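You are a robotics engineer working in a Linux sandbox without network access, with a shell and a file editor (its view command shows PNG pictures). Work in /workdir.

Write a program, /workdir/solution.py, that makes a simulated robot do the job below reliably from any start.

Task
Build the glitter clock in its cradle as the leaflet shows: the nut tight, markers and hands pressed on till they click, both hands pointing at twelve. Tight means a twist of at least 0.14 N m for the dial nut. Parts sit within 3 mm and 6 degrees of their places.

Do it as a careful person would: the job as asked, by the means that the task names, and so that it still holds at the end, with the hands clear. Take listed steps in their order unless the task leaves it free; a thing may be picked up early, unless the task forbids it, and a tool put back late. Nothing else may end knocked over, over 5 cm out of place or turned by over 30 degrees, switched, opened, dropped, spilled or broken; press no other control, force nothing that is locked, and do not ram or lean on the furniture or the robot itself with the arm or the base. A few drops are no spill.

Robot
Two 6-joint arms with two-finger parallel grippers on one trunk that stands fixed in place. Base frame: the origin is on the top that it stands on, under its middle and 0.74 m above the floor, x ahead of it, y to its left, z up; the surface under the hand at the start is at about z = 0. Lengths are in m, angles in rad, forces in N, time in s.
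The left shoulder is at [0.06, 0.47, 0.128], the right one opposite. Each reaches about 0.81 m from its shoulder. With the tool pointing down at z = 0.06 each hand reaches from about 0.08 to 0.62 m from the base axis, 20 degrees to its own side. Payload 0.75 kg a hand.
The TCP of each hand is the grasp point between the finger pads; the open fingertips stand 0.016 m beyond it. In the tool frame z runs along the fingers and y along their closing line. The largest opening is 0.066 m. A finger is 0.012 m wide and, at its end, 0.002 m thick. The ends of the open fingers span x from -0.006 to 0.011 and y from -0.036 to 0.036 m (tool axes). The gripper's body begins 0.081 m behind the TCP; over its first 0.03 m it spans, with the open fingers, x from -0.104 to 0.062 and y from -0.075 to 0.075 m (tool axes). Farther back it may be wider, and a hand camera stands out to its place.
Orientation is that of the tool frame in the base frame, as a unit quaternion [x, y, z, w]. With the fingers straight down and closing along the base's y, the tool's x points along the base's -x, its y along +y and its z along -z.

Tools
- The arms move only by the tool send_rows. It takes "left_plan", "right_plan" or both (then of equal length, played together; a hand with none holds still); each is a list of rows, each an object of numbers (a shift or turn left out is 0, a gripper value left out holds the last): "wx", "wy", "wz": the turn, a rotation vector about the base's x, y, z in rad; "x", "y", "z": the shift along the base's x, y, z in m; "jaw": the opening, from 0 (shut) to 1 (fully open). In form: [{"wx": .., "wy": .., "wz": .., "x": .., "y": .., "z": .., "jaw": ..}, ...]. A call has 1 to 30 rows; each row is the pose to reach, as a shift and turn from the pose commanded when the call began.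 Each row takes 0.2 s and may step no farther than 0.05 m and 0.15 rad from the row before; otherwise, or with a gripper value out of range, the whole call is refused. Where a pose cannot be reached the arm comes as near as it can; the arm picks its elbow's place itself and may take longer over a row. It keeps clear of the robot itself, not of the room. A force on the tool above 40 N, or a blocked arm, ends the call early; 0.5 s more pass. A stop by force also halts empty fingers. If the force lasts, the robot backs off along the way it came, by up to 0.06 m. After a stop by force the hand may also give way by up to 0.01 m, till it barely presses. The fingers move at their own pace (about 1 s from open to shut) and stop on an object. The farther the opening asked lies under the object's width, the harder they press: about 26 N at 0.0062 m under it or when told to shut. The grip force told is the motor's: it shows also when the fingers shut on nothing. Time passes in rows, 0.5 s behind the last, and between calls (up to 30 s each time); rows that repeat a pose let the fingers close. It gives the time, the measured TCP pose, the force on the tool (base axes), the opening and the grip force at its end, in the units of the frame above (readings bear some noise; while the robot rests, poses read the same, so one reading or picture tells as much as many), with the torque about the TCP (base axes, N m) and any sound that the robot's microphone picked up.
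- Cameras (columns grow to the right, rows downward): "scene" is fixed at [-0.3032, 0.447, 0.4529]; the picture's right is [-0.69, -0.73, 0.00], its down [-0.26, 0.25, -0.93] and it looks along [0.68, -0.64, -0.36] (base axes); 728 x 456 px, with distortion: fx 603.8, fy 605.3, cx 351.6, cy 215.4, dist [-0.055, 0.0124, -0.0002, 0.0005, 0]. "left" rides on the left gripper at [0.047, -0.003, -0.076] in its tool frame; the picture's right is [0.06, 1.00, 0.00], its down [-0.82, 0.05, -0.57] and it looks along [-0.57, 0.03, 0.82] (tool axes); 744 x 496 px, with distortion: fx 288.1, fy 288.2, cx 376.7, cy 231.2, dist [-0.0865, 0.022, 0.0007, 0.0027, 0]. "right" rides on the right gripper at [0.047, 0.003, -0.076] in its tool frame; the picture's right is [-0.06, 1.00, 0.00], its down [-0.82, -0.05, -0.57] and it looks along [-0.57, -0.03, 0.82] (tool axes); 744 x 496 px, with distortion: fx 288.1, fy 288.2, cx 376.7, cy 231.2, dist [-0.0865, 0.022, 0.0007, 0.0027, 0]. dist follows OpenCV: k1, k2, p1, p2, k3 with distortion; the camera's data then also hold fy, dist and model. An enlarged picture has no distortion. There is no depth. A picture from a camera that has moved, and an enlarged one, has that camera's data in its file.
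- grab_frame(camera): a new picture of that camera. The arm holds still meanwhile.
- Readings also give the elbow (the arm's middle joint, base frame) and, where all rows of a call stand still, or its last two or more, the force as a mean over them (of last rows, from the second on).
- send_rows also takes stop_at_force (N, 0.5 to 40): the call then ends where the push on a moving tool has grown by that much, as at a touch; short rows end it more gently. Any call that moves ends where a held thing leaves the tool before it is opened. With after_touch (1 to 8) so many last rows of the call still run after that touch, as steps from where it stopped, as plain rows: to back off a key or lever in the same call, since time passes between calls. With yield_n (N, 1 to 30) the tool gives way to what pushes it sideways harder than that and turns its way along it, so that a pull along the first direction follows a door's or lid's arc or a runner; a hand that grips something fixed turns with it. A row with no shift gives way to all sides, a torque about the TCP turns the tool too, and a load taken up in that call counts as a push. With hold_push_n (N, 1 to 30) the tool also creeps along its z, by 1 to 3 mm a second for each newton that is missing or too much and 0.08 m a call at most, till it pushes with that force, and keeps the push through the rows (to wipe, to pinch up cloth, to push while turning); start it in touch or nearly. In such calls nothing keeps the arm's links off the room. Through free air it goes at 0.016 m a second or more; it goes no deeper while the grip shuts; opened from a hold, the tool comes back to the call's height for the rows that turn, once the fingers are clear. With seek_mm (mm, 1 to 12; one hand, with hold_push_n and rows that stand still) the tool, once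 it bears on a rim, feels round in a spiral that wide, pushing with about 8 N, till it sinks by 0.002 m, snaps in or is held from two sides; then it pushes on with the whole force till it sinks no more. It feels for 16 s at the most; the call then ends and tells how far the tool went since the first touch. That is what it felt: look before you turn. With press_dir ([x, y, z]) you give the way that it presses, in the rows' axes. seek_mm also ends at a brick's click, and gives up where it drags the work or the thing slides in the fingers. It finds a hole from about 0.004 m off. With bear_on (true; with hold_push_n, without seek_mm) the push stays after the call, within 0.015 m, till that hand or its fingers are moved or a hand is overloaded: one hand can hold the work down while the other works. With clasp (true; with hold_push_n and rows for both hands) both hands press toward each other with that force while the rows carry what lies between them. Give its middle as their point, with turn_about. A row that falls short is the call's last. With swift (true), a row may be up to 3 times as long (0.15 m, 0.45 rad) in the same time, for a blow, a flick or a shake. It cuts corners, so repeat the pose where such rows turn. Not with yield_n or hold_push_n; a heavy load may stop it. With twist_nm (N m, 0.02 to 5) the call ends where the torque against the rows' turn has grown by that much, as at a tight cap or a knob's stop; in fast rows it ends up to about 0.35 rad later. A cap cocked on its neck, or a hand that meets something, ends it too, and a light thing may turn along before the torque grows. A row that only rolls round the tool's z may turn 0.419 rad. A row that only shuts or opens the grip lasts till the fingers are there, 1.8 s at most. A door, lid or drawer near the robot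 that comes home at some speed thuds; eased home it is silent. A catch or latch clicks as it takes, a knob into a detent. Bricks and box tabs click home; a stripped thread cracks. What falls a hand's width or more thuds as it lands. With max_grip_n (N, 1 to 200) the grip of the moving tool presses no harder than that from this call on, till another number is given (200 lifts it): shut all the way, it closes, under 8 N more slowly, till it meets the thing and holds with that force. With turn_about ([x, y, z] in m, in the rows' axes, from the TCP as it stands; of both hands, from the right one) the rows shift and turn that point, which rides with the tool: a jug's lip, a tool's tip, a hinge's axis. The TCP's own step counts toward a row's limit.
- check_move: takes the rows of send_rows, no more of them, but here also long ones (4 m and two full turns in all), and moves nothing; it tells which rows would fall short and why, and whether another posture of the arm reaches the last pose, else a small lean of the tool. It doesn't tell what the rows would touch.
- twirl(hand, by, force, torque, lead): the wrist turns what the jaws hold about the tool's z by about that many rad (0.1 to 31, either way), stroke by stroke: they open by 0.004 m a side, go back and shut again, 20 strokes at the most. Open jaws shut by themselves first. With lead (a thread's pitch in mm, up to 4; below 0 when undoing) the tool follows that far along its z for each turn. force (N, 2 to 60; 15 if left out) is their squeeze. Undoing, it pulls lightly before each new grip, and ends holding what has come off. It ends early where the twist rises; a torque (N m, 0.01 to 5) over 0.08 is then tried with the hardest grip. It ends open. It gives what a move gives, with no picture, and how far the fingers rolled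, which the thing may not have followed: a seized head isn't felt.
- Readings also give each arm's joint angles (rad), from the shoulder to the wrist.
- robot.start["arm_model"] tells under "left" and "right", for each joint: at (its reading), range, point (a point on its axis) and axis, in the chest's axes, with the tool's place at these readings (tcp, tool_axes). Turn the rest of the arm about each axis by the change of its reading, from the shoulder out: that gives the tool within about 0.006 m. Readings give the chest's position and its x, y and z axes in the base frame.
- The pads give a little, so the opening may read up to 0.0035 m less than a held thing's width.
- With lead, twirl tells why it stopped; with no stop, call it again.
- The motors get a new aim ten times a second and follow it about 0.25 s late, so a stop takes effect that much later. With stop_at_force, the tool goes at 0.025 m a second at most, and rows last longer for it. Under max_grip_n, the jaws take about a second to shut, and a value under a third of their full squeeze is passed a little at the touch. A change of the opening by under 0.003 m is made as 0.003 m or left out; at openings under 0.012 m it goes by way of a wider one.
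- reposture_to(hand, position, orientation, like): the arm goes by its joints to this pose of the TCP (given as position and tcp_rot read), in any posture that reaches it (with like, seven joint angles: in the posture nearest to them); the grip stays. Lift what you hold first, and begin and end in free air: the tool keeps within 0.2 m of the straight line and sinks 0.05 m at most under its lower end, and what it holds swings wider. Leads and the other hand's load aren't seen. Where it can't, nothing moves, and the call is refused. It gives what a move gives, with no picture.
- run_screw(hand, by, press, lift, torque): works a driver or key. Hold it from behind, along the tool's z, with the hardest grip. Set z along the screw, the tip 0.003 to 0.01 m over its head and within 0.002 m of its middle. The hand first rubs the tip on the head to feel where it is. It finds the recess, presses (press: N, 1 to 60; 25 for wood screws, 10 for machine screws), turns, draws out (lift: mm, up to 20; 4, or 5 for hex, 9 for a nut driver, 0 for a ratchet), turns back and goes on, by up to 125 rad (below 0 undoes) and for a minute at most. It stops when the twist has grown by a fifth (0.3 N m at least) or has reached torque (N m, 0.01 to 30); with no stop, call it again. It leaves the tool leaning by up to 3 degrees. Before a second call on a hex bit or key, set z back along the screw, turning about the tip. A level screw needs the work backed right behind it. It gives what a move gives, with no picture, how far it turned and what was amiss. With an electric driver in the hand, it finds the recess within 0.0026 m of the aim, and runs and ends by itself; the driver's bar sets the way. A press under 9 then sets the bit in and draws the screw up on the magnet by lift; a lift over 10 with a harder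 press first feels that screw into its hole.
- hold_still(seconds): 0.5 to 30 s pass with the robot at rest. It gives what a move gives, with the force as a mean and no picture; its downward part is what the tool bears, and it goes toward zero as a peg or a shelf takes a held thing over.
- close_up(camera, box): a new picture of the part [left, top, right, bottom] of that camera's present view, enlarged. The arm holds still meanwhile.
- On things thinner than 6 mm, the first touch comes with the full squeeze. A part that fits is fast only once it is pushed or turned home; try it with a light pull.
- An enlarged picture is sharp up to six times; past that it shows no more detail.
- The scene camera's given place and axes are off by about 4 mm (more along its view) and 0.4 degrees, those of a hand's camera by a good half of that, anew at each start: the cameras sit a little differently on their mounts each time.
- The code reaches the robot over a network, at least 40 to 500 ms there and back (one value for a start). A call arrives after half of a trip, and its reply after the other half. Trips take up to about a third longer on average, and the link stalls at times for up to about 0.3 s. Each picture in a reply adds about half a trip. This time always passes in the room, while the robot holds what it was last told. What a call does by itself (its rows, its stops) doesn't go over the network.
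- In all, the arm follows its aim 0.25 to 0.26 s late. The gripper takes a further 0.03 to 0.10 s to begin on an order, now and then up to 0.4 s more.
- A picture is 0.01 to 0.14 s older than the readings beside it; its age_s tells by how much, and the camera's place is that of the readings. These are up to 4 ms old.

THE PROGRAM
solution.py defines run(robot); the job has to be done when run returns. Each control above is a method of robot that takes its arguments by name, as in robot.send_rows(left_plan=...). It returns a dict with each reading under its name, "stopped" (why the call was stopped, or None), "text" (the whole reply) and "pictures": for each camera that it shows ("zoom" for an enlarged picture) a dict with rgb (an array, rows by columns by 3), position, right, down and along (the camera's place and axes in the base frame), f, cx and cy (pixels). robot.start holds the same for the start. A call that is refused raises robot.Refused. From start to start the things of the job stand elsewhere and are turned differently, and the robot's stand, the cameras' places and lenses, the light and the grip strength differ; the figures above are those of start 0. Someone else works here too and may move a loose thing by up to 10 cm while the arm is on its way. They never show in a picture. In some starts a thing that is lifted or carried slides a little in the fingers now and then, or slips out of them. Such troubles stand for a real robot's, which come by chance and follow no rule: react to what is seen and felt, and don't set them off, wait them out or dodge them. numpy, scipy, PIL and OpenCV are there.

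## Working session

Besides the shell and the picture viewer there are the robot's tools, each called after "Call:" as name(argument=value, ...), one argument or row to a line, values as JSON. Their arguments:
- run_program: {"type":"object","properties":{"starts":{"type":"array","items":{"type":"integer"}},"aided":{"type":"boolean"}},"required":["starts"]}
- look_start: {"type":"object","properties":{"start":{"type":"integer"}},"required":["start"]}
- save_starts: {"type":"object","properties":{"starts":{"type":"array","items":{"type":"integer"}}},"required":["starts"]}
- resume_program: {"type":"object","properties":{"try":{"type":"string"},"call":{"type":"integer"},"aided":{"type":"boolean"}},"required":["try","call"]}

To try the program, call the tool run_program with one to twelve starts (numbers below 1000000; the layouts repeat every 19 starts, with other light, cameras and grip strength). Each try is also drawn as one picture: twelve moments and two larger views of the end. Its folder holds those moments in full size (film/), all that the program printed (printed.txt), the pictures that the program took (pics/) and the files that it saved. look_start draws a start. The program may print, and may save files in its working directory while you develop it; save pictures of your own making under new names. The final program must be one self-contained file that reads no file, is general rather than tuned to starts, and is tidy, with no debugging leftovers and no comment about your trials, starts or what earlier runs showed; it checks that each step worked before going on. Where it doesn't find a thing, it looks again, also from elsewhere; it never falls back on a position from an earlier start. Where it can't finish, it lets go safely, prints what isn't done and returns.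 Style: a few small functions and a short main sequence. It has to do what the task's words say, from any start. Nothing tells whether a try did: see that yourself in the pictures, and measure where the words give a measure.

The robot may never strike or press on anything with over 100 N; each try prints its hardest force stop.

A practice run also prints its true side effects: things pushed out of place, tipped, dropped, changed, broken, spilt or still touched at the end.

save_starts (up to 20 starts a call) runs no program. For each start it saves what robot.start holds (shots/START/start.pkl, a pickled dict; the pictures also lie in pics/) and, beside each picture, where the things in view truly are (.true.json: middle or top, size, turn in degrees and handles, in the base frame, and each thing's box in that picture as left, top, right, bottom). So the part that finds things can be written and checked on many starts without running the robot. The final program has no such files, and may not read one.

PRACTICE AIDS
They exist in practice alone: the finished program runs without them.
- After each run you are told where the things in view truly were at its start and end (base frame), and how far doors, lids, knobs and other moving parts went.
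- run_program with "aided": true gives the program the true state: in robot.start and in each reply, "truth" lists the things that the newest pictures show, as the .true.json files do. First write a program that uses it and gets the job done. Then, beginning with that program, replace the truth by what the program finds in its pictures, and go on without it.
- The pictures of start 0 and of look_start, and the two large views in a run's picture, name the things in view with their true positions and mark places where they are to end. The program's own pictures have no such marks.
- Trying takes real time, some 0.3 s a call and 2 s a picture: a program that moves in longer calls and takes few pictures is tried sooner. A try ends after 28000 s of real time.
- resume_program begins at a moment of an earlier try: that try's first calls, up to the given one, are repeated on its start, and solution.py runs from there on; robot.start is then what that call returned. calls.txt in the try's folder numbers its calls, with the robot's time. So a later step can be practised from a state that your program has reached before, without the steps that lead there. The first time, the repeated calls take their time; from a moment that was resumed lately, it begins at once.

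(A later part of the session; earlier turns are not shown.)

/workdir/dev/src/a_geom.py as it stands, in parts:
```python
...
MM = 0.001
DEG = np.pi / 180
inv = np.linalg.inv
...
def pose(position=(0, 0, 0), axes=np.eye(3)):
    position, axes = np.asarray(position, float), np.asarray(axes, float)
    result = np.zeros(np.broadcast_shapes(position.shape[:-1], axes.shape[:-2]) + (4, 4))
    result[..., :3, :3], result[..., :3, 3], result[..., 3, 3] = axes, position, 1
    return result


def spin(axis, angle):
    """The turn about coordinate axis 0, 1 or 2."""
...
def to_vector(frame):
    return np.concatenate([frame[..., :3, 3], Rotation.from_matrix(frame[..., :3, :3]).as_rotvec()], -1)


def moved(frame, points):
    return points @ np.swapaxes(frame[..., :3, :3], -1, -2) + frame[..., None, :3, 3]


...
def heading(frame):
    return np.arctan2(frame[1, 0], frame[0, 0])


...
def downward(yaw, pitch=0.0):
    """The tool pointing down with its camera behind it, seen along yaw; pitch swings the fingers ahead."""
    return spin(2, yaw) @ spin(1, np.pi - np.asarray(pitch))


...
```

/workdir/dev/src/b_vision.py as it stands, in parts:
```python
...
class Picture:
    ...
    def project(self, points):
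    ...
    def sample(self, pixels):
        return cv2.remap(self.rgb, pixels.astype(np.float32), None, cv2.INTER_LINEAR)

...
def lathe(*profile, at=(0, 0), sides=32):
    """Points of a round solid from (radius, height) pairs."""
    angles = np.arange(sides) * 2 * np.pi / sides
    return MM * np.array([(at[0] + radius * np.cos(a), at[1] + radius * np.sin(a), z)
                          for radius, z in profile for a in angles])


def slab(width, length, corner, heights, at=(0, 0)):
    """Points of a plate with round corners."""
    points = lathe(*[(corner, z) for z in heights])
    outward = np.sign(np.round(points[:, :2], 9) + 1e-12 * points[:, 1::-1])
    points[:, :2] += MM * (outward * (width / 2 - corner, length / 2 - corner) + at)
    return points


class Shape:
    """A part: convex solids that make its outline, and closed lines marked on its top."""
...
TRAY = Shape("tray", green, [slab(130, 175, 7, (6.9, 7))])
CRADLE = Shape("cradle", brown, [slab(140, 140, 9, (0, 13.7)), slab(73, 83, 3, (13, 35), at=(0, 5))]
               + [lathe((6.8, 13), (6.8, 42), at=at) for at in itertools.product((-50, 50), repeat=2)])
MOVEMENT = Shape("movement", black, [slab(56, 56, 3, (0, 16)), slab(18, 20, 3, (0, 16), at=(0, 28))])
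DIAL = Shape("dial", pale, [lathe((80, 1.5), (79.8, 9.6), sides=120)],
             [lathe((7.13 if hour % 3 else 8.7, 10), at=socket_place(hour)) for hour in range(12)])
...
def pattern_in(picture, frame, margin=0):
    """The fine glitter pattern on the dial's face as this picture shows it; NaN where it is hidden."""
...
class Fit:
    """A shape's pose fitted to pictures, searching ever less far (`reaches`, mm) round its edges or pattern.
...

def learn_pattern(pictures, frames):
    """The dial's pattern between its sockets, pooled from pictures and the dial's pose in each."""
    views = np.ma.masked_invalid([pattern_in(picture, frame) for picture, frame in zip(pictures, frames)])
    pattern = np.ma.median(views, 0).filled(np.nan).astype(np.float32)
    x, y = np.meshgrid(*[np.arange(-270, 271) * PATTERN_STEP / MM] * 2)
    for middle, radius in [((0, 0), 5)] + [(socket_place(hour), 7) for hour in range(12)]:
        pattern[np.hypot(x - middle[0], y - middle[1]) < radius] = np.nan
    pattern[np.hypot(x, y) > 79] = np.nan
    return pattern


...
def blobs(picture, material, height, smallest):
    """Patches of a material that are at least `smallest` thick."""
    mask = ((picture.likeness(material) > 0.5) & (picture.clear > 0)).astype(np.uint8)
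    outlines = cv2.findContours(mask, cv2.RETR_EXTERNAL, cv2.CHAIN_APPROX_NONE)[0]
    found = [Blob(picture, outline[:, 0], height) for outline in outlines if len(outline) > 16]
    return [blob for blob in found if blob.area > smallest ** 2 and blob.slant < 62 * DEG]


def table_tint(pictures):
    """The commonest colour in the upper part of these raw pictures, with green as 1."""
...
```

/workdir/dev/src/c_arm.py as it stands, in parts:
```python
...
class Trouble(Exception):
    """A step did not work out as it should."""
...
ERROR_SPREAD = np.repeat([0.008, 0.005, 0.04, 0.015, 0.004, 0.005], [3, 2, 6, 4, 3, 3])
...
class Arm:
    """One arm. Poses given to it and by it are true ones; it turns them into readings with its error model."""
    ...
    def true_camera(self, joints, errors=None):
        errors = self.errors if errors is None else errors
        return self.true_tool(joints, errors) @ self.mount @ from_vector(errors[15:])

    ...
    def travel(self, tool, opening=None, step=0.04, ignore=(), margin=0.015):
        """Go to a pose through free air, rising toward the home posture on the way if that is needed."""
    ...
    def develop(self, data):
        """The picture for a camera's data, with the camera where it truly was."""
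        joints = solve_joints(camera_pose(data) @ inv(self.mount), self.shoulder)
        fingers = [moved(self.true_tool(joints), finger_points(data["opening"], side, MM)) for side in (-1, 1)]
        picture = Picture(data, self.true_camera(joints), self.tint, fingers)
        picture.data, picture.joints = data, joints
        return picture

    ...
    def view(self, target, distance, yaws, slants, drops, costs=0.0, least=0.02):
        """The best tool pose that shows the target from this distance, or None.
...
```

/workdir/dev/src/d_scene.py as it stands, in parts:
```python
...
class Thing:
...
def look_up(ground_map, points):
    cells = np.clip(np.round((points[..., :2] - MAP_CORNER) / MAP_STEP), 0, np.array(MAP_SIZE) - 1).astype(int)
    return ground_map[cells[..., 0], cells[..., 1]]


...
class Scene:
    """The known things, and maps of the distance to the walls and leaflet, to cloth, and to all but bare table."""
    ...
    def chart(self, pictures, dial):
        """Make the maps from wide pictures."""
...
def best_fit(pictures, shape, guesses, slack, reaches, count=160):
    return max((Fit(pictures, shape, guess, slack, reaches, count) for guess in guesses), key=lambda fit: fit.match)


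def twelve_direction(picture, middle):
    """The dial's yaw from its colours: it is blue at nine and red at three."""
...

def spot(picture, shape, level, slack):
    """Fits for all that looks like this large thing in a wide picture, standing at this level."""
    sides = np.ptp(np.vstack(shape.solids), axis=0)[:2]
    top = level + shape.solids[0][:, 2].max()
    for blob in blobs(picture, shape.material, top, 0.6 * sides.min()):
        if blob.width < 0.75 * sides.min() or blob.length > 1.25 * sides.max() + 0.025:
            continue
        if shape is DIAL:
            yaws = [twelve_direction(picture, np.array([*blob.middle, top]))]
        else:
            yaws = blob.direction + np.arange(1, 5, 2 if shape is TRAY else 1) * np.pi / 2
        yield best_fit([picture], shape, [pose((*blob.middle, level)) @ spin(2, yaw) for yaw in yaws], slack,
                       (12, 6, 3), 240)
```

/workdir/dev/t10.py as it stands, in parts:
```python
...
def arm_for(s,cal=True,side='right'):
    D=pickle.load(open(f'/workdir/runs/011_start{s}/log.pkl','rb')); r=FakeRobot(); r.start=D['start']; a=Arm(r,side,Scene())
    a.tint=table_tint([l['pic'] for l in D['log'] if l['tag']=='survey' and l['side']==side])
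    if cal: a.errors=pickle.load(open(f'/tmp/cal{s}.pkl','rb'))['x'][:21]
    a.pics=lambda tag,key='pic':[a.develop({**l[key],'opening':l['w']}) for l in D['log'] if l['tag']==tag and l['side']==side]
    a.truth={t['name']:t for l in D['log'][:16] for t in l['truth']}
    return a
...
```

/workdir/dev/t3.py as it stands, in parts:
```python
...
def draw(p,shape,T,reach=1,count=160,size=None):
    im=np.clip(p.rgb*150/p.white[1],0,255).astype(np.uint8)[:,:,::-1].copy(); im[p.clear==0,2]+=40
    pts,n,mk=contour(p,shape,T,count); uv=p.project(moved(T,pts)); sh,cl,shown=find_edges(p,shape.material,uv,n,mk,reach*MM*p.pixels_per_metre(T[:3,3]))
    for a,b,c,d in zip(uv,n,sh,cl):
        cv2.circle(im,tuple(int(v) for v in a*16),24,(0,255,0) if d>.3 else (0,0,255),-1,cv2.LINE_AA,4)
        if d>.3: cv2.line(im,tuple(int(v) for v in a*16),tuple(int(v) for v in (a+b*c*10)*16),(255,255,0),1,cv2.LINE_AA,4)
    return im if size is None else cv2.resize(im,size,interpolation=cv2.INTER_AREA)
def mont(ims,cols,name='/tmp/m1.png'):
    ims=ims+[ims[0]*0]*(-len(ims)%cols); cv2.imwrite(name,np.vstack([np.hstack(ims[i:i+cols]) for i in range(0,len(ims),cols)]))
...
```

View /tmp/m1.png

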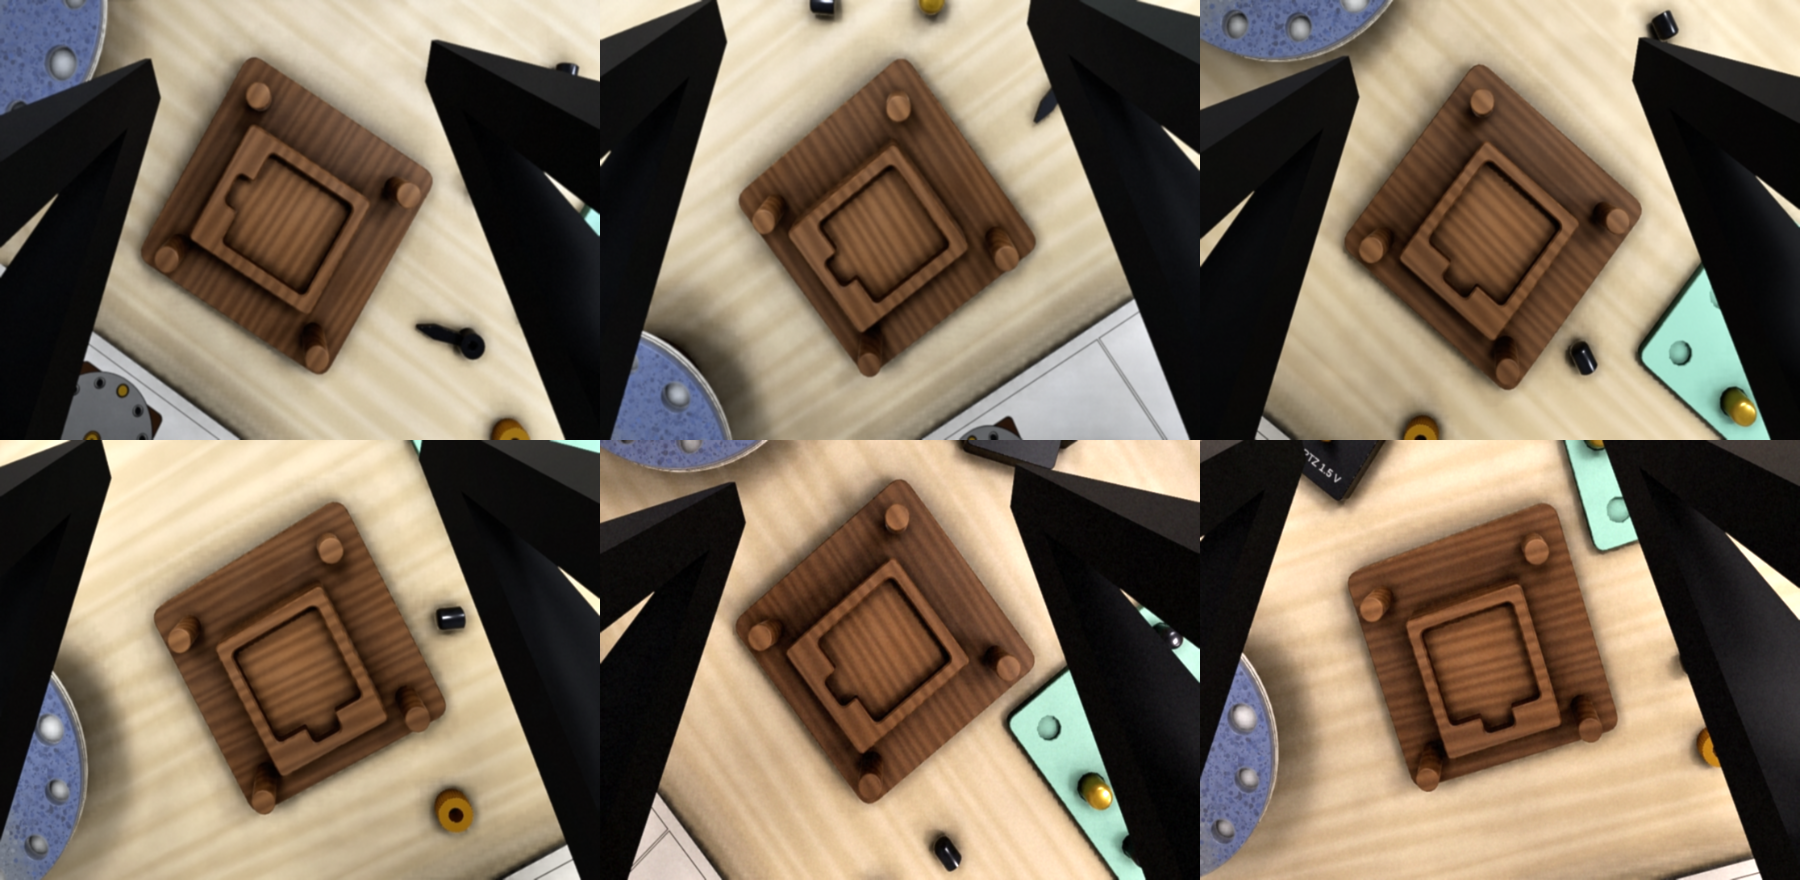

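```bash
cd /workdir/dev; export OMP_NUM_THREADS=1 OPENBLAS_NUM_THREADS=1; cat > /tmp/a.py <<'E'
import sys; sys.path.insert(0,'/workdir/dev')
from t10 import *
C2=Shape("cradle",brown,CRADLE.solids,[slab(73,83,3,(35,),at=(0,5)),slab(57.5,57.5,3,(35,))]+[lathe((6.8,42),at=at) for at in itertools.product((-50,50),repeat=2)])
def notch(p,T):
    def bright(xs,ys):
        pts=MM*np.array([[(x,y,35) for x in xs] for y in ys],float); return np.log(p.sample(p.project(moved(T,pts)))[...,0].mean(1)+5)
    return bright(range(-5,6),range(23,33)).min()-bright(range(-5,6),range(33,42)).min(), bright([*range(-28,-13),*range(14,29)],range(33,43)).min()
ims=[]
for s in (0,3,9,13,16):
    a=arm_for(s); P=a.pics('cradle','zoom'); t=[t for l in pickle.load(open(f'/workdir/runs/011_start{s}/log.pkl','rb'))['log'][-3:] for t in l['truth'] if t['name']=='clock cradle'][0]
    T=pose((*t['centre'][:2],0))@spin(2,t['yaw']*DEG)
    F=Fit(P,C2,T,[10,10,.3,.2,.2,10],(8,4,2,1),400); print(s,to_vector(inv(T)@F.pose)*1e3,F.match)
    for p in P:
        f=Fit([p],C2,F.pose,[10,10,.3,.2,.2,10],(4,2,1),400); g=Fit([p],CRADLE,F.pose,[10,10,.3,.2,.2,10],(4,2,1),240)
        n=np.array([notch(p,f.pose@spin(2,k*np.pi/2)) for k in range(4)])
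        print('  ',np.round(to_vector(inv(F.pose)@f.pose)[[0,1,5]]*1e3,1),np.round(to_vector(inv(F.pose)@g.pose)[[0,1,5]]*1e3,1),np.round([Fit([p],C2,f.pose@spin(2,k*np.pi/2),[10,10,.3,.2,.2,10],(2,1),400).match for k in range(4)],2),np.round(n[:,0],2),np.round(n[:,1]-n[:,1].mean(),2))
    ims.append(draw(P[1],C2,F.pose,1,400,(620,460)))
mont(ims,3)
E
python3 /tmp/a.py
```

```text
0 [-0.7589 -0.9359  0.0304 -0.0574  0.5521 -1.7484] 0.3884711352719458
   [-0.   0.2  1.2] [-0.1  0.3  1.3] [0.46 0.47 0.47 0.47] [ 0.68  0.51 -0.89 -0.94] [ 0.55 -0.65  0.19 -0.09]
   [-0.2  0.4 -0.8] [-0.1  0.4 -0.9] [0.4  0.4  0.37 0.4 ] [ 0.4   1.6  -2.05 -1.74] [ 0.45 -0.77  0.2   0.11]
   [ 0.2 -0.3 -0.1] [ 0.1 -0.3  0.8] [0.53 0.53 0.53 0.54] [ 1.   -0.09  0.3  -0.46] [ 0.64 -0.34 -0.21 -0.08]
   [-0.1 -0.1 -1. ] [-1.1 -0.2  3. ] [0.44 0.36 0.42 0.43] [ 0.48 -1.18 -1.98  0.52] [ 0.21  0.1   0.06 -0.38]
   [0.4 0.  0.4] [ 0.5  0.1 -0.2] [0.41 0.39 0.41 0.37] [ 0.63  1.74 -1.2  -2.44] [ 0.66 -1.43  0.21  0.56]
   [ 0.1 -0.   1.3] [ 0.1  0.  -0.5] [0.5  0.48 0.49 0.48] [ 0.96  1.48  0.5  -1.8 ] [ 0.77 -1.16 -0.07  0.47]
   [-0.  -0.1 -0.8] [-0.5 -0.2 -0.3] [0.47 0.46 0.48 0.47] [ 0.55 -0.75 -1.5   0.14] [ 0.38 -0.08  0.16 -0.46]
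   [-1.2 -0.  -1.2] [-1.3  0.  -0.3] [0.47 0.4  0.48 0.46] [ 0.72 -1.77 -0.79  0.51] [ 0.27  0.34 -0.31 -0.3 ]
   [-0.  -0.4  0.1] [-0.  -0.4 -0.8] [0.51 0.51 0.43 0.51] [ 0.06 -0.79 -2.4  -0.22] [ 0.3  -0.38  0.3  -0.21]
   [0.2 0.2 0.8] [0.1 0.3 0.1] [0.4  0.4  0.39 0.39] [ 0.89  0.69 -0.99 -1.54] [ 0.46 -0.78  0.17  0.15]
3 [ 0.5202  0.8472  0.3608 -0.3014  0.4126 -2.0839] 0.42160692772097597
   [ 0.4  0.1 -0.2] [ 0.3  0.1 -0.8] [0.46 0.43 0.46 0.45] [ 0.71 -1.12 -1.11  0.72] [ 0.49  0.18 -0.07 -0.6 ]
   [ 0.2  0.1 -1.9] [ 0.2  0.  -2.2] [0.43 0.41 0.44 0.43] [ 0.58 -2.16 -2.03  1.62] [ 0.47  0.34  0.27 -1.08]
   [-0.  -0.  -0.9] [-0.   0.  -1.2] [0.55 0.54 0.54 0.54] [ 0.83  0.14 -0.37 -0.45] [ 0.51 -0.28 -0.12 -0.11]
   [-0.3  0.2  1.1] [-0.2  0.5  2.3] [0.48 0.33 0.36 0.37] [ 0.25 -2.25  0.45  1.24] [ 0.52  0.44  0.   -0.96]
   [ 0.1  0.  -1.5] [ 0.1  0.  -1.4] [0.35 0.36 0.33 0.37] [ 0.32 -1.17 -2.38 -0.19] [ 0.27 -0.15  0.2  -0.32]
   [-0.1 -0.1  0.6] [-0.1 -0.1  1.5] [0.57 0.58 0.55 0.55] [ 0.62  0.57 -1.74 -1.45] [ 0.4  -0.63  0.14  0.09]
   [0.  0.1 0.1] [ 0.1  0.3 -0. ] [0.53 0.51 0.52 0.53] [ 0.67 -1.79  0.06  1.3 ] [ 0.67  0.44 -0.12 -0.99]
   [-0.1  0.7  0.3] [-0.1  0.9 -2.4] [0.55 0.41 0.4  0.41] [-0.02 -0.96  0.42  0.38] [ 0.63 -0.06  0.08 -0.65]
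   [-0.1 -0.3 -4.7] [ 0.8 -0.3 -4.6] [0.43 0.36 0.4  0.41] [ 0.5  -2.43 -1.09  1.54] [ 0.52  0.65 -0.03 -1.14]
   [-0.   0.1 -0.3] [-0.   0.8  6.1] [0.35 0.36 0.36 0.37] [ 0.71 -1.27 -1.75  0.17] [ 0.21  0.03  0.13 -0.37]
9 [-0.719   0.9625 -0.0194 -0.2963  0.1927 -5.8616] 0.2077551426840444
   [ 0.7  2.  -8. ] [0.2 0.3 2.6] [0.03 0.02 0.03 0.03] [ 0.08  0.02 -0.    0.16] [-0.46  0.38 -0.01  0.1 ]
   [  0.7   0.8 -10.1] [-0.  0. -0.] [0.07 0.06 0.07 0.07] [-0.01  0.    0.03  0.02] [ 0.22  0.25  0.2  -0.68]
   [-0.2 -0.4 -6.9] [-0.1 -0.1 -3. ] [0.03 0.04 0.02 0.03] [0.07 0.07 0.17 1.43] [ 0.85  0.02 -0.43 -0.43]
   [-1.1  0.1 -8.7] [0.  0.4 0.2] [0.16 0.15 0.15 0.07] [ 0.04 -0.05 -0.1   0.49] [ 1.31 -0.2  -1.66  0.55]
   [-0.7 -0.  -1.3] [ 1.4 -0.  -1.2] [0.43 0.35 0.42 0.44] [ 1.73 -1.48  0.53  0.84] [ 0.61  0.62 -0.84 -0.39]
   [-0.1  0.2  0.9] [-0.1 -0.   1.1] [0.49 0.47 0.48 0.45] [ 1.58  0.6   0.18 -0.96] [ 0.57 -0.78 -0.2   0.4 ]
   [ 0.2 -1.2 -1.5] [ 0.2 -1.2 -1. ] [0.51 0.5  0.51 0.51] [-0.07  0.01 -0.09  0.09] [ 0.19 -0.32  0.19 -0.06]
   [ 0.   0.  -1.2] [-0.  -0.  -1.3] [0.53 0.5  0.53 0.46] [ 1.76  0.    0.58 -1.89] [ 1.22 -1.76 -0.29  0.83]
13 [ 0.095   1.3302  0.0768  0.0332 -0.3346 -5.2428] 0.40642184447703483
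   [-0.2 -0.4  0. ] [-0.1 -0.4 -0.2] [0.49 0.48 0.5  0.48] [ 0.86 -1.03 -1.05  0.81] [ 0.54  0.22 -0.1  -0.67]
   [ 0.5 -0.  -0.6] [ 0.4 -0.1 -0.8] [0.35 0.32 0.34 0.34] [ 0.57 -2.19 -2.    1.2 ] [ 0.39  0.29  0.18 -0.86]
   [-0.2 -0.1  1.3] [-0.2 -0.   0.5] [0.56 0.55 0.54 0.55] [ 0.88 -0.06 -0.08 -0.06] [ 0.6  -0.16 -0.17 -0.27]
   [0.1 0.1 1. ] [0.1 0.1 0.2] [0.47 0.36 0.44 0.45] [ 0.3  -2.28  0.43  1.36] [ 0.5  0.5  0.  -1. ]
   [-0.2  0.2  0.6] [-0.2  0.3  0.7] [0.42 0.43 0.39 0.42] [ 0.42 -0.47 -2.29 -0.29] [ 0.25 -0.03  0.2  -0.42]
   [ 0.1 -0.2  3.7] [ 0.1 -0.2  3.8] [0.54 0.53 0.53 0.5 ] [ 0.61  0.23 -1.39 -1.55] [ 0.4  -0.44  0.04  0.  ]
   [ 0.   0.3 -0.3] [-0.   0.3 -1.3] [0.56 0.54 0.56 0.56] [ 0.69 -1.77  0.05  1.42] [ 0.71  0.48 -0.13 -1.06]
   [0.4 0.5 2.5] [0.4 0.6 1.1] [0.55 0.38 0.42 0.4 ] [-0.01 -1.7   0.5   0.85] [ 0.64  0.12 -0.01 -0.74]
   [ 0.  -0.2 -1.4] [ 0.7 -0.5 -6.1] [0.35 0.27 0.33 0.33] [ 0.51 -2.46 -1.07  1.54] [ 0.51  0.58  0.05 -1.15]
   [ 0.1 -0.2  1.1] [ 0.1 -0.2  0.4] [0.45 0.44 0.45 0.44] [ 0.81 -1.37 -1.46  0.13] [ 0.33  0.05  0.05 -0.43]
16 [-0.1014 -0.2203  0.2982  0.6224  0.3039  0.9954] 0.3948933338858095
   [-0.4 -0.4  0.3] [-0.4 -0.4  0.6] [0.43 0.43 0.45 0.44] [ 1.06 -1.6   0.07  1.4 ] [ 0.71  0.37  0.04 -1.12]
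   [ 0.  -0.5 -1.3] [ 0.  -0.4 -1.6] [0.44 0.42 0.44 0.45] [ 0.81 -2.39 -0.38  1.97] [ 0.67  0.66  0.34 -1.67]
   [ 0.1  0.  -0.7] [ 0.2  0.  -1. ] [0.53 0.51 0.52 0.53] [ 0.99 -0.08 -0.02 -0.23] [ 0.53 -0.1  -0.19 -0.24]
   [ 0.1  0.6 -0.5] [ 0.1  0.7 -0.8] [0.45 0.35 0.35 0.35] [ 0.06 -1.26  1.02  1.15] [ 0.74  0.03 -0.32 -0.45]
   [ 0.1  0.2 -0.6] [-0.   0.2  0.6] [0.39 0.37 0.36 0.39] [ 0.38 -2.18 -1.94  2.01] [ 0.45  0.3   0.15 -0.9 ]
   [-0.  -0.2  2. ] [-0.  -0.2  1.8] [0.6  0.6  0.57 0.6 ] [ 0.5  -0.23 -1.72 -0.77] [ 0.35 -0.17  0.08 -0.26]
   [-0.1  0.4 -0.7] [-0.1  1.  -0.9] [0.42 0.4  0.4  0.4 ] [ 1.13 -1.19  0.93  1.41] [ 0.84  0.43 -0.31 -0.95]
   [ 0.1  0.6 -3.2] [ 0.1  0.6 -3.5] [0.54 0.43 0.43 0.43] [ 0.77 -0.12  0.95 -0.77] [ 0.56 -0.1  -0.54  0.08]
   [-0.1  0.2  0.5] [0.  0.2 1.4] [0.45 0.36 0.37 0.36] [ 0.83 -2.33  0.96  1.37] [ 0.63  0.63 -0.21 -1.06]
   [-0.1 -0.2 -0.4] [ 0.3 -0.1 -1.1] [0.4  0.41 0.41 0.41] [ 1.16 -1.69 -0.65  1.03] [ 0.45  0.29  0.23 -0.96]
```

```bash
cd /workdir/dev; export OMP_NUM_THREADS=1 OPENBLAS_NUM_THREADS=1; cat > /tmp/a.py <<'E'
import sys; sys.path.insert(0,'/workdir/dev')
from t10 import *
def notch(p,T):
    x,y=np.meshgrid(np.arange(-45,46),np.arange(-45,52))
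    box=lambda hx,hy,cy: np.maximum(abs(x)-hx,abs(y-cy)-hy)
    sd=np.maximum(box(36.5,41.5,5),-np.minimum(box(28.75,28.75,0),box(9.5,20,19)))
    pts=MM*np.stack([x,y,35+0*x],-1); I=np.log(p.sample(p.project(moved(T,pts)))[...,0]+10)
    return I[(sd<-.5)&(sd>-3.5)].mean()-I[(sd>.4)&(sd<2.5)].mean()
for s in (0,3,13,16):
    a=arm_for(s); P=a.pics('cradle','zoom'); t=[t for l in pickle.load(open(f'/workdir/runs/011_start{s}/log.pkl','rb'))['log'][-3:] for t in l['truth'] if t['name']=='clock cradle'][0]
    T=pose((*t['centre'][:2],0))@spin(2,t['yaw']*DEG)
    F=Fit(P,CRADLE,T,[10,10,.3,.2,.2,10],(8,4,2,1),400); print(s)
    for p in P:
        n=np.array([notch(p,F.pose@spin(2,k*np.pi/2)) for k in range(4)]); c=p.camera[:3,3]-T[:3,3]
        print('  ',round(np.arctan2(norm(c[:2]),c[2]-.035)/DEG),np.round(n,2),round(n[0]-n[1:].max(),2))
E
python3 /tmp/a.py
```

```text
0
   12 [0.88 0.51 0.59 0.55] 0.29
   28 [0.87 0.47 0.6  0.56] 0.28
   22 [0.76 0.44 0.47 0.48] 0.28
   51 [0.57 0.34 0.33 0.35] 0.23
   33 [0.73 0.33 0.43 0.48] 0.25
   35 [0.8  0.42 0.51 0.55] 0.25
   30 [0.72 0.43 0.42 0.41] 0.29
   49 [0.62 0.41 0.33 0.4 ] 0.21
   50 [0.62 0.35 0.41 0.38] 0.21
   6 [0.85 0.53 0.6  0.58] 0.25
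3
   11 [0.88 0.56 0.54 0.53] 0.32
   30 [0.95 0.57 0.53 0.44] 0.38
   20 [0.8  0.5  0.5  0.48] 0.31
   51 [0.52 0.38 0.45 0.32] 0.07
   35 [0.63 0.4  0.42 0.42] 0.21
   33 [0.85 0.43 0.46 0.5 ] 0.35
   30 [0.77 0.49 0.49 0.4 ] 0.27
   48 [0.58 0.44 0.5  0.41] 0.07
   51 [0.67 0.47 0.41 0.36] 0.2
   7 [0.86 0.54 0.54 0.53] 0.32
13
   11 [0.88 0.57 0.54 0.52] 0.31
   26 [0.92 0.55 0.52 0.46] 0.37
   21 [0.81 0.51 0.51 0.47] 0.3
   51 [0.51 0.4  0.39 0.35] 0.11
   32 [0.69 0.47 0.46 0.41] 0.21
   33 [0.81 0.45 0.46 0.5 ] 0.31
   30 [0.8  0.51 0.51 0.38] 0.28
   48 [0.59 0.45 0.5  0.41] 0.08
   49 [0.79 0.51 0.44 0.42] 0.27
   7 [0.85 0.55 0.54 0.54] 0.3
16
   10 [0.88 0.6  0.59 0.5 ] 0.28
   26 [0.75 0.49 0.5  0.3 ] 0.25
   21 [0.77 0.48 0.49 0.46] 0.28
   51 [0.61 0.46 0.48 0.43] 0.13
   34 [0.76 0.49 0.49 0.38] 0.27
   34 [0.7  0.44 0.44 0.43] 0.26
   30 [0.81 0.57 0.49 0.46] 0.24
   47 [0.47 0.37 0.32 0.37] 0.1
   48 [0.53 0.38 0.33 0.34] 0.15
   5 [0.87 0.58 0.61 0.52] 0.26
```

```bash
cd /workdir/dev; mkdir -p cp; cat > src/e_survey.py <<'E'
from d_scene import *  # DEV


# ---------------------------------------------------------------- looking round and calibrating

# Where the hands look round from: bearing (degrees) and distance from the shoulder, height, pitch (degrees).
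LOOKOUTS = {"right": [(-10, 0.3, 0.28, 0), (-10, 0.25, 0.22, -15), (40, 0.25, 0.22, -15), (70, 0.25, 0.22, -15),
                      (50, 0.3, 0.28, 0), (50, 0.5, 0.28, 15), (60, 0.45, 0.28, 0), (70, 0.5, 0.28, 15)],
            "left": [(-75, 0.3, 0.27, -10), (-65, 0.36, 0.27, -10), (-45, 0.4, 0.27, 0)]}
PARKING = {"right": (25, 0.27, 0.3, 0), "left": (-5, 0.26, 0.25, 0)}
# Distance, and in degrees the line of sight's yaw, its slant and how far below the picture's middle it lies.
CALIBRATION_VIEWS = [(0.26, 0, 10, 10), (0.36, 0, 30, 0), (0.25, 0, 50, 15), (0.3, -70, 20, 15), (0.2, -140, 30, 5),
                     (0.2, -40, 45, 10), (0.18, 0, 5, 15), (0.2, 40, 45, 10), (0.22, 70, 25, 10), (0.2, 140, 30, 5)]
LOOSELY, ON_TABLE = (15, 15, 10, 4, 4, 10), (10, 10, 0.3, 0.1, 0.1, 10)


def station(arm, bearing, distance, height, pitch):
    place = arm.shoulder * (1, 1, 0) + (distance * np.cos(bearing * DEG), distance * np.sin(bearing * DEG), height)
    return pose(place) @ downward(bearing * DEG, pitch * DEG)


def look_round(arm):
    pictures = []
    for lookout in LOOKOUTS[arm.side]:
        arm.travel(station(arm, *lookout))
        pictures.append(arm.picture())
    arm.tint = table_tint([picture.data for picture in pictures])
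    return [arm.develop(picture.data) for picture in pictures]


def adjust(arm, landmark, pictures, fits, freedom):
    """Find the arm's errors, and the landmark's place, that explain these sightings; tells how badly they do."""
    joints = np.array([picture.joints for picture in pictures])
    seen = np.array([inv(picture.camera) @ fit.pose for picture, fit in zip(pictures, fits)])
    noise = inv([fit.information + np.eye(6) for fit in fits]) + np.diag(np.repeat([0.2 * MM, 0.0007], 3) ** 2)
    weights, start = inv(np.linalg.cholesky(noise)), landmark.pose
    spread = np.r_[ERROR_SPREAD, freedom, freedom, 10 * freedom]

    def placed(values):
        return start @ pose((*values[21:23], 0)) @ spin(2, values[23])

    def misfit(values):
        gaps = to_vector(inv(arm.true_camera(joints, values[:21]) @ seen) @ placed(values))
        return np.r_[(weights @ gaps[..., None]).ravel(), values / spread]

    result = least_squares(misfit, np.r_[arm.errors, 0, 0, 0], x_scale=spread, loss="soft_l1", f_scale=3, ftol=1e-4)
    arm.errors, landmark.pose = result.x[:21], placed(result.x)
    pictures[:] = [arm.develop(picture.data) for picture in pictures]
    log("   adjust", np.round(np.sqrt((result.fun[:-24].reshape(-1, 6) ** 2).mean(1)), 1))  # DEV
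    return np.sqrt(np.mean(result.fun[:-24] ** 2))


def calibrate(arm, landmark, freedom):
    """Learn what the arm's readings miss by looking at one thing from many sides."""
    shape, pictures, fits = landmark.shape, [], []
    turns, shares = np.meshgrid(np.arange(-45, 46, 15), (1, 0.75, 0.5))
    for distance, yaw, slant, drop in CALIBRATION_VIEWS:
        top = landmark.place + (0, 0, shape.height)
        tool = arm.view(top, distance, (yaw + turns) * DEG, slant * shares * DEG, drop * DEG,
                        (turns / 30) ** 2 + 3 * (1 - shares), least=0.03)
        if tool is None:
            continue
        arm.travel(tool, margin=0.03)
        picture = arm.picture(top, shape.radius + 0.025)
        fit = best_fit([picture], shape, [landmark.pose] + [fit.pose for fit in spot(picture, shape, landmark.place[2])
                                                            if abs(heading(inv(landmark.pose) @ fit.pose)) < 0.25],
                       LOOSELY, (12, 6, 3, 1.5, 1), 320)
        log("  view", np.round(to_vector(inv(landmark.pose) @ fit.pose) * 1e3, 1), round(fit.match, 2))  # DEV
        if fit.match > 0.3:
            pictures.append(picture)
            fits.append(fit)
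            misfit = adjust(arm, landmark, pictures, fits, freedom)
    if len(fits) < 5 or misfit > 2:
        raise Trouble(f"the {arm.side} arm's views of the {shape.name} do not agree")
    return pictures


def learn_dial(arm, dial, pictures):
    """Learn the dial's glitter pattern, and with it refine the arm's errors."""
    for count in (1, len(pictures)):
        DIAL.pattern = None
        dial.pose = Fit(pictures, DIAL, dial.pose, (2, 2, 0.01, 0.01, 0.01, 2), (2, 1, 0.7), 320).pose
        DIAL.pattern = learn_pattern(pictures[:count], dial.pose)
        fits = [Fit([picture], DIAL, dial.pose, LOOSELY, (3, 1)) for picture in pictures]
        adjust(arm, dial, pictures, fits, 0.01)
E
python3 - <<'E'
import re
p='src/b_vision.py'; s=open(p).read()
s=s.replace('''def learn_pattern(pictures, frames):
    """The dial's pattern between its sockets, pooled from pictures and the dial's pose in each."""
    views = np.ma.masked_invalid([pattern_in(picture, frame) for picture, frame in zip(pictures, frames)])''','''def learn_pattern(pictures, frame):
    """The dial's pattern between its sockets, pooled from pictures of it in this pose."""
    views = np.ma.masked_invalid([pattern_in(picture, frame) for picture in pictures])''')
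open(p,'w').write(s)
p='src/d_scene.py'; s=open(p).read()
s=s[:s.index('def spot(')]+'''def wall_contrast(picture, frame):
    """How much brighter the wall round the cradle's pocket and notch is than the shade on its two sides."""
    x, y = np.meshgrid(np.arange(-45, 46), np.arange(-45, 52))
    block, pocket, notch = (np.maximum(abs(x) - width / 2, abs(y - middle) - length / 2)
                            for width, length, middle in ((73, 83, 5), (57.5, 57.5, 0), (19, 40, 19)))
    beside = np.maximum(block, -np.minimum(pocket, notch))
    light = np.log(picture.sample(picture.project(moved(frame, MM * np.dstack([x, y, 35 + 0 * x]))))[..., 0] + 10)
    return light[abs(beside + 2) < 1.5].mean() - light[abs(beside - 1.5) < 1.1].mean()


def spot(picture, shape, level):
    """Fits for all that looks like this large thing in a picture, standing at this level."""
    sides = np.ptp(np.vstack(shape.solids), axis=0)[:2]
    top = level + shape.solids[0][:, 2].max()
    for blob in blobs(picture, shape.material, top, 0.6 * sides.min()):
        if blob.width < 0.75 * sides.min() or blob.length > 1.25 * sides.max() + 0.025:
            continue
        if shape is DIAL:
            yaws = [twelve_direction(picture, np.array([*blob.middle, top]))]
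        else:
            yaws = blob.direction + np.arange(1, 5, 2 if shape is TRAY else 1) * np.pi / 2
        yield best_fit([picture], shape, [pose((*blob.middle, level)) @ spin(2, yaw) for yaw in yaws],
                       (15, 15, 10, 4, 4, 15), (12, 6, 3), 240)


def levelled(frame, level):
    return pose((*frame[:2, 3], level)) @ spin(2, heading(frame))
'''
open(p,'w').write(s)
E
cat > h.py <<'E'
"""dev harness: logging, call counting, checkpoints"""
import sys,builtins,pickle,copyreg,glob,os,time
sys.path.insert(0,'/workdir/dev/src')
import numpy as np
np.set_printoptions(precision=4,suppress=True,linewidth=170)
_f=[None]
def log(*a):
    if _f[0] is None: _f[0]=open('log.txt','a')
    print(*a,file=_f[0],flush=True)
builtins.log=log
import b_vision
def _shape(name):
    for m in list(sys.modules.values()):
        if getattr(m,'__file__',None) and '/dev/src/' in m.__file__:
            for v in list(vars(m).values()):
                if isinstance(v,b_vision.Shape) and v.name==name: return v
    raise KeyError(name)
copyreg.pickle(b_vision.Shape,lambda s:(_shape,(s.name,)))
def _robot(): return CUR[0]
CUR=[None]
class Counted:
    def __init__(s,r): s.r=r; s.start=r.start; s.Refused=r.Refused; s.n=0; s.t=r.start['t']; s.truth={}; s.last=r.start; CUR[0]=s
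    def __reduce__(s): return (_robot,())
    def __getattr__(s,name):
        def f(**k):
            out=getattr(s.r,name)(**k); s.n+=1
            if out.get('truth'): s.truth=out['truth']
            if 't' in out and 'right_position' in out: s.t=out['t']; s.last=out
            if out.get('stopped') or 'sound' in out.get('text','') or 'hear' in out.get('text',''): log(f'  [{s.n} {name}]',out.get('stopped'),[l for l in out['text'].split('\n') if 'sound' in l or 'hear' in l])
            return out
        return f
def checkpoint(robot,name,state):
    r=robot.hold_still(seconds=0.5); key=np.r_[r['t']/100,r['right_position'],r['left_position']]
    fn=f"/workdir/dev/cp/{os.path.basename(os.getcwd())}_{name}"
    np.save(fn+'.npy',key); pickle.dump((name,robot.n,robot.start,b_vision.DIAL.pattern,state),open(fn+'.pkl','wb'))
    log('CHECKPOINT',name,'call',robot.n,'t',r['t'])
def restore(robot):
    r=robot.start; key=np.r_[r['t']/100,r['right_position'],r['left_position']]
    fn=min(glob.glob('/workdir/dev/cp/*.npy'),key=lambda f:np.abs(np.load(f)-key).sum()); 
    name,robot.n,robot.start,b_vision.DIAL.pattern,state=pickle.load(open(fn[:-4]+'.pkl','rb'))
    log('RESTORED',fn,np.abs(np.load(fn)-key).sum()); return name,state,r
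E
cat > ../solution.py <<'E'
import sys; sys.path.insert(0,'/workdir/dev')
from h import *
from e_survey import *
def run(robot):
    robot=Counted(robot); scene=Scene(); L,R=Arm(robot,'left',scene),Arm(robot,'right',scene); t0=time.process_time()
    L.travel(station(L,*PARKING['left']))
    S=look_round(R)
    def find(shape,level):
        f=max((f for p in S for f in spot(p,shape,level) if look_up(scene.room,f.pose[:3,3])>0.02),key=lambda f:f.support*f.match); log(shape.name,to_vector(f.pose),f.match)
        t=Thing(shape,levelled(f.pose,level)); scene.things.append(t); return t
    dial=find(DIAL,.045); scene.chart(S,dial)
    P=calibrate(R,dial,.02); learn_dial(R,dial,P); log(R.errors*1e3,to_vector(dial.pose))
    S=[R.develop(p.data) for p in S]; scene.chart(S,dial)
    cradle,movement,tray=find(CRADLE,0),find(MOVEMENT,0),find(TRAY,0)
    for t in(cradle,movement):
        ps=[]
        for yaws in(np.arange(-90,-29,15),np.arange(30,91,15)):
            R.travel(R.view(t.place+(0,0,.02),t.shape.radius+.11,yaws*DEG,np.array([[5],[15],[25]])*DEG,10*DEG,np.array([[.2],[0],[.5]]))); ps.append(R.picture(t.place+(0,0,.02),t.shape.radius+.02))
        f=best_fit(ps,t.shape,[t.pose@spin(2,k*np.pi/2) for k in range(4)],ON_TABLE,(8,4,2,1),300); t.pose=levelled(f.pose,0)
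        if t is cradle: t.pose=max((t.pose@spin(2,k*np.pi/2) for k in range(4)),key=lambda T:sum(wall_contrast(p,T) for p in ps))
        log(t.shape.name,t.place,heading(t.pose)/DEG,f.match)
    log('cpu',time.process_time()-t0)
    checkpoint(robot,'cal',dict(scene=scene,L=L,R=R,dial=dial,cradle=cradle,movement=movement,tray=tray,S=[p.data for p in S]))
E
```

```text
(no output)
```

Call:
run_program(
  starts=[0,3],
  aided=true,
)

```text
start 0: the program crashed; ended at 65 s after 35 calls; force stops 0; side effects: none; picture: runs/012_start0/film.png
truly, at the start (base frame, m): clock cradle middle [0.404, -0.241, 0.021], turned -178.0 degrees; clock movement middle [0.113, -0.256, 0.024], turned -76.0 degrees; glitter clock dial middle [0.408, -0.453, 0.05], turned -84.0 degrees; dial nut middle [0.437, -0.04, 0.005], turned -122.0 degrees; small hour marker middle [0.192, 0.111, 0.007], turned 105.0 degrees; small hour marker middle [0.308, 0.034, 0.012], turned -90.0 degrees; large hour marker middle [0.308, 0.079, 0.012], turned -90.0 degrees; small hour marker middle [0.353, 0.034, 0.012], turned -90.0 degrees; small hour marker middle [0.263, -0.011, 0.012], turned -90.0 degrees; large hour marker middle [0.308, -0.056, 0.012], turned -90.0 degrees; small hour marker middle [0.236, -0.134, 0.007], turned 20.0 degrees; small hour marker middle [0.308, -0.011, 0.012], turned -90.0 degrees; large hour marker middle [0.317, -0.142, 0.008], turned 90.0 degrees; small hour marker middle [0.482, 0.025, 0.007], turned -17.0 degrees; small hour marker middle [0.278, -0.198, 0.007], turned -131.0 degrees; large hour marker middle [0.113, -0.051, 0.008], turned 40.0 degrees
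truly, at the end (base frame, m): clock cradle middle [0.404, -0.241, 0.021], turned -178.0 degrees; clock movement middle [0.113, -0.256, 0.024], turned -76.0 degrees; glitter clock dial middle [0.408, -0.453, 0.05], turned -84.0 degrees; dial nut middle [0.437, -0.04, 0.005], turned -122.0 degrees; small hour marker middle [0.192, 0.111, 0.007], turned 105.0 degrees; small hour marker middle [0.308, 0.034, 0.012], turned -90.0 degrees; large hour marker middle [0.308, 0.079, 0.012], turned -90.0 degrees; small hour marker middle [0.353, 0.034, 0.012], turned -90.0 degrees; small hour marker middle [0.263, -0.011, 0.012], turned -90.0 degrees; large hour marker middle [0.308, -0.056, 0.012], turned -90.0 degrees; small hour marker middle [0.236, -0.134, 0.007], turned 20.0 degrees; small hour marker middle [0.308, -0.011, 0.012], turned -90.0 degrees; large hour marker middle [0.317, -0.142, 0.008], turned 90.0 degrees; small hour marker middle [0.482, 0.025, 0.007], turned -17.0 degrees; small hour marker middle [0.278, -0.198, 0.007], turned -131.0 degrees; large hour marker middle [0.113, -0.051, 0.008], turned 40.0 degrees
Traceback (most recent call last):
  File "solution.py", line 12, in run
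    P=calibrate(R,dial,.02); learn_dial(R,dial,P); log(R.errors*1e3,to_vector(dial.pose))
  File "/workdir/dev/src/e_survey.py", line 74, in calibrate
    raise Trouble(f"the {arm.side} arm's views of the {shape.name} do not agree")
c_arm.Trouble: the right arm's views of the dial do not agree

start 3: the program crashed; ended at 61 s after 38 calls; force stops 0; side effects: none; picture: runs/012_start3/film.png
truly, at the start (base frame, m): clock cradle middle [0.318, -0.244, 0.021], turned -90.0 degrees; clock movement middle [0.063, -0.315, 0.024], turned -67.0 degrees; glitter clock dial middle [0.263, -0.446, 0.05], turned -98.0 degrees; dial nut middle [0.447, -0.2, 0.005], turned -179.0 degrees; small hour marker middle [0.181, 0.022, 0.007], turned 83.0 degrees; small hour marker middle [0.257, -0.01, 0.012], turned -91.0 degrees; large hour marker middle [0.258, 0.035, 0.012], turned -91.0 degrees; small hour marker middle [0.341, -0.019, 0.007], turned 115.0 degrees; small hour marker middle [0.212, -0.054, 0.012], turned -91.0 degrees; large hour marker middle [0.168, -0.192, 0.008], turned 9.0 degrees; small hour marker middle [0.153, -0.231, 0.007], turned 65.0 degrees; small hour marker middle [0.257, -0.055, 0.012], turned -91.0 degrees; large hour marker middle [0.302, -0.055, 0.012], turned -91.0 degrees; small hour marker middle [0.303, 0.035, 0.012], turned -91.0 degrees; small hour marker middle [0.343, -0.148, 0.007], turned -113.0 degrees; large hour marker middle [0.212, -0.009, 0.012], turned -91.0 degrees
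truly, at the end (base frame, m): clock cradle middle [0.318, -0.244, 0.021], turned -90.0 degrees; clock movement middle [0.063, -0.315, 0.024], turned -67.0 degrees; glitter clock dial middle [0.263, -0.446, 0.05], turned -98.0 degrees; dial nut middle [0.447, -0.2, 0.005], turned -179.0 degrees; small hour marker middle [0.181, 0.022, 0.007], turned 83.0 degrees; small hour marker middle [0.257, -0.01, 0.012], turned -91.0 degrees; large hour marker middle [0.258, 0.035, 0.012], turned -91.0 degrees; small hour marker middle [0.341, -0.019, 0.007], turned 115.0 degrees; small hour marker middle [0.212, -0.054, 0.012], turned -91.0 degrees; large hour marker middle [0.168, -0.192, 0.008], turned 9.0 degrees; small hour marker middle [0.153, -0.231, 0.007], turned 65.0 degrees; small hour marker middle [0.257, -0.055, 0.012], turned -91.0 degrees; large hour marker middle [0.302, -0.055, 0.012], turned -91.0 degrees; small hour marker middle [0.303, 0.035, 0.012], turned -91.0 degrees; small hour marker middle [0.343, -0.148, 0.007], turned -113.0 degrees; large hour marker middle [0.212, -0.009, 0.012], turned -91.0 degrees
Traceback (most recent call last):
  File "solution.py", line 12, in run
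    P=calibrate(R,dial,.02); learn_dial(R,dial,P); log(R.errors*1e3,to_vector(dial.pose))
  File "/workdir/dev/src/e_survey.py", line 74, in calibrate
    raise Trouble(f"the {arm.side} arm's views of the {shape.name} do not agree")
c_arm.Trouble: the right arm's views of the dial do not agree
```

```bash
cd /workdir/runs; cat 012_start0/log.txt 012_start3/log.txt; ls 012_start0/pics | head -50 | tr '\n' ' '
```

```text
dial [ 0.4107 -0.4552  0.046  -0.0225  0.0106 -1.5121] 0.6880540990602557
  view [  5.   -0.6   2.9 -17.7 -39.4  10.5] 0.75
   adjust [0.1]
  view [ -2.4  -0.    0.9 -15.5  15.2   5.5] 0.6
   adjust [0.8 1.2]
  view [-5.2  2.9  1.9 -2.   5.5 33. ] 0.09
  view [ 9.7 22.3 -0.9 70.  -0.3 18. ] 0.6
   adjust [5.2 4.7 1.4]
  view [-27.3  17.4  -2.6  39.5   6.6 102.6] 0.68
   adjust [11.1  7.1 22.9 11.4]
  view [  0.5  -2.2   5.   -5.8 -20.8  14.9] 0.24
  view [ 13.5 -37.9  -4.6   5.4 -47.3 125.8] 0.68
   adjust [21.9 14.2 34.3 13.  36.1]
  view [ 34.4  14.   -2.   30.8 -30.5 -28.3] 0.18
  view [  5.    1.8  -2.6 -15.5 -25.4 156.4] 0.11
dial [ 0.2675 -0.4532  0.0455 -0.0122 -0.0277 -1.7438] 0.6501894234567991
  view [  1.6   2.5   3.   26.  -43.7  18.2] 0.73
   adjust [0.1]
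  view [ -1.6  -1.    3.3 -12.   10.1  11.5] 0.58
   adjust [1.4 4.6]
  view [-14.1   2.3  -2.2  19.5  13.5  27.7] 0.65
   adjust [ 3.4  5.1 48.6]
  view [ -1.5  -1.    2.3  -2.6  -7.8 -29. ] 0.06
  view [ 0.1  0.5 -0.5  0.9  0.4 -6.7] 0.04
  view [-1.7 -1.3  2.3  2.3  1.4 42.4] 0.06
  view [  1.5   0.   -2.6  -2.1   2.8 -35. ] 0.06
  view [ 2.2  0.8 -0.5 -1.9  1.2  0.9] 0.05
  view [  18.1  -31.9    6.6   -3.2  -50.1 -193.3] 0.32
   adjust [ 3.2  4.7 50.8  9.1]
  view [ -2.   -0.7   1.4  -3.4  -8.  -24.3] 0.04
000_left.json 000_left.png 000_right.json 000_right.png 000_scene.json 000_scene.png 004_right.json 004_right.png 006_right.json 006_right.png 009_right.json 009_right.png 011_right.json 011_right.png 014_right.json 014_right.png 016_right.json 016_right.png 019_right.json 019_right.png 021_right.json 021_right.png 024_zoom.json 024_zoom.png 026_zoom.json 026_zoom.png 029_zoom.json 029_zoom.png 031_zoom.json 031_zoom.png 034_zoom.json 034_zoom.png 036_zoom.json 036_zoom.png 039_zoom.json 039_zoom.png 042_zoom.json 042_zoom.png 044_zoom.json 044_zoom.png 
```

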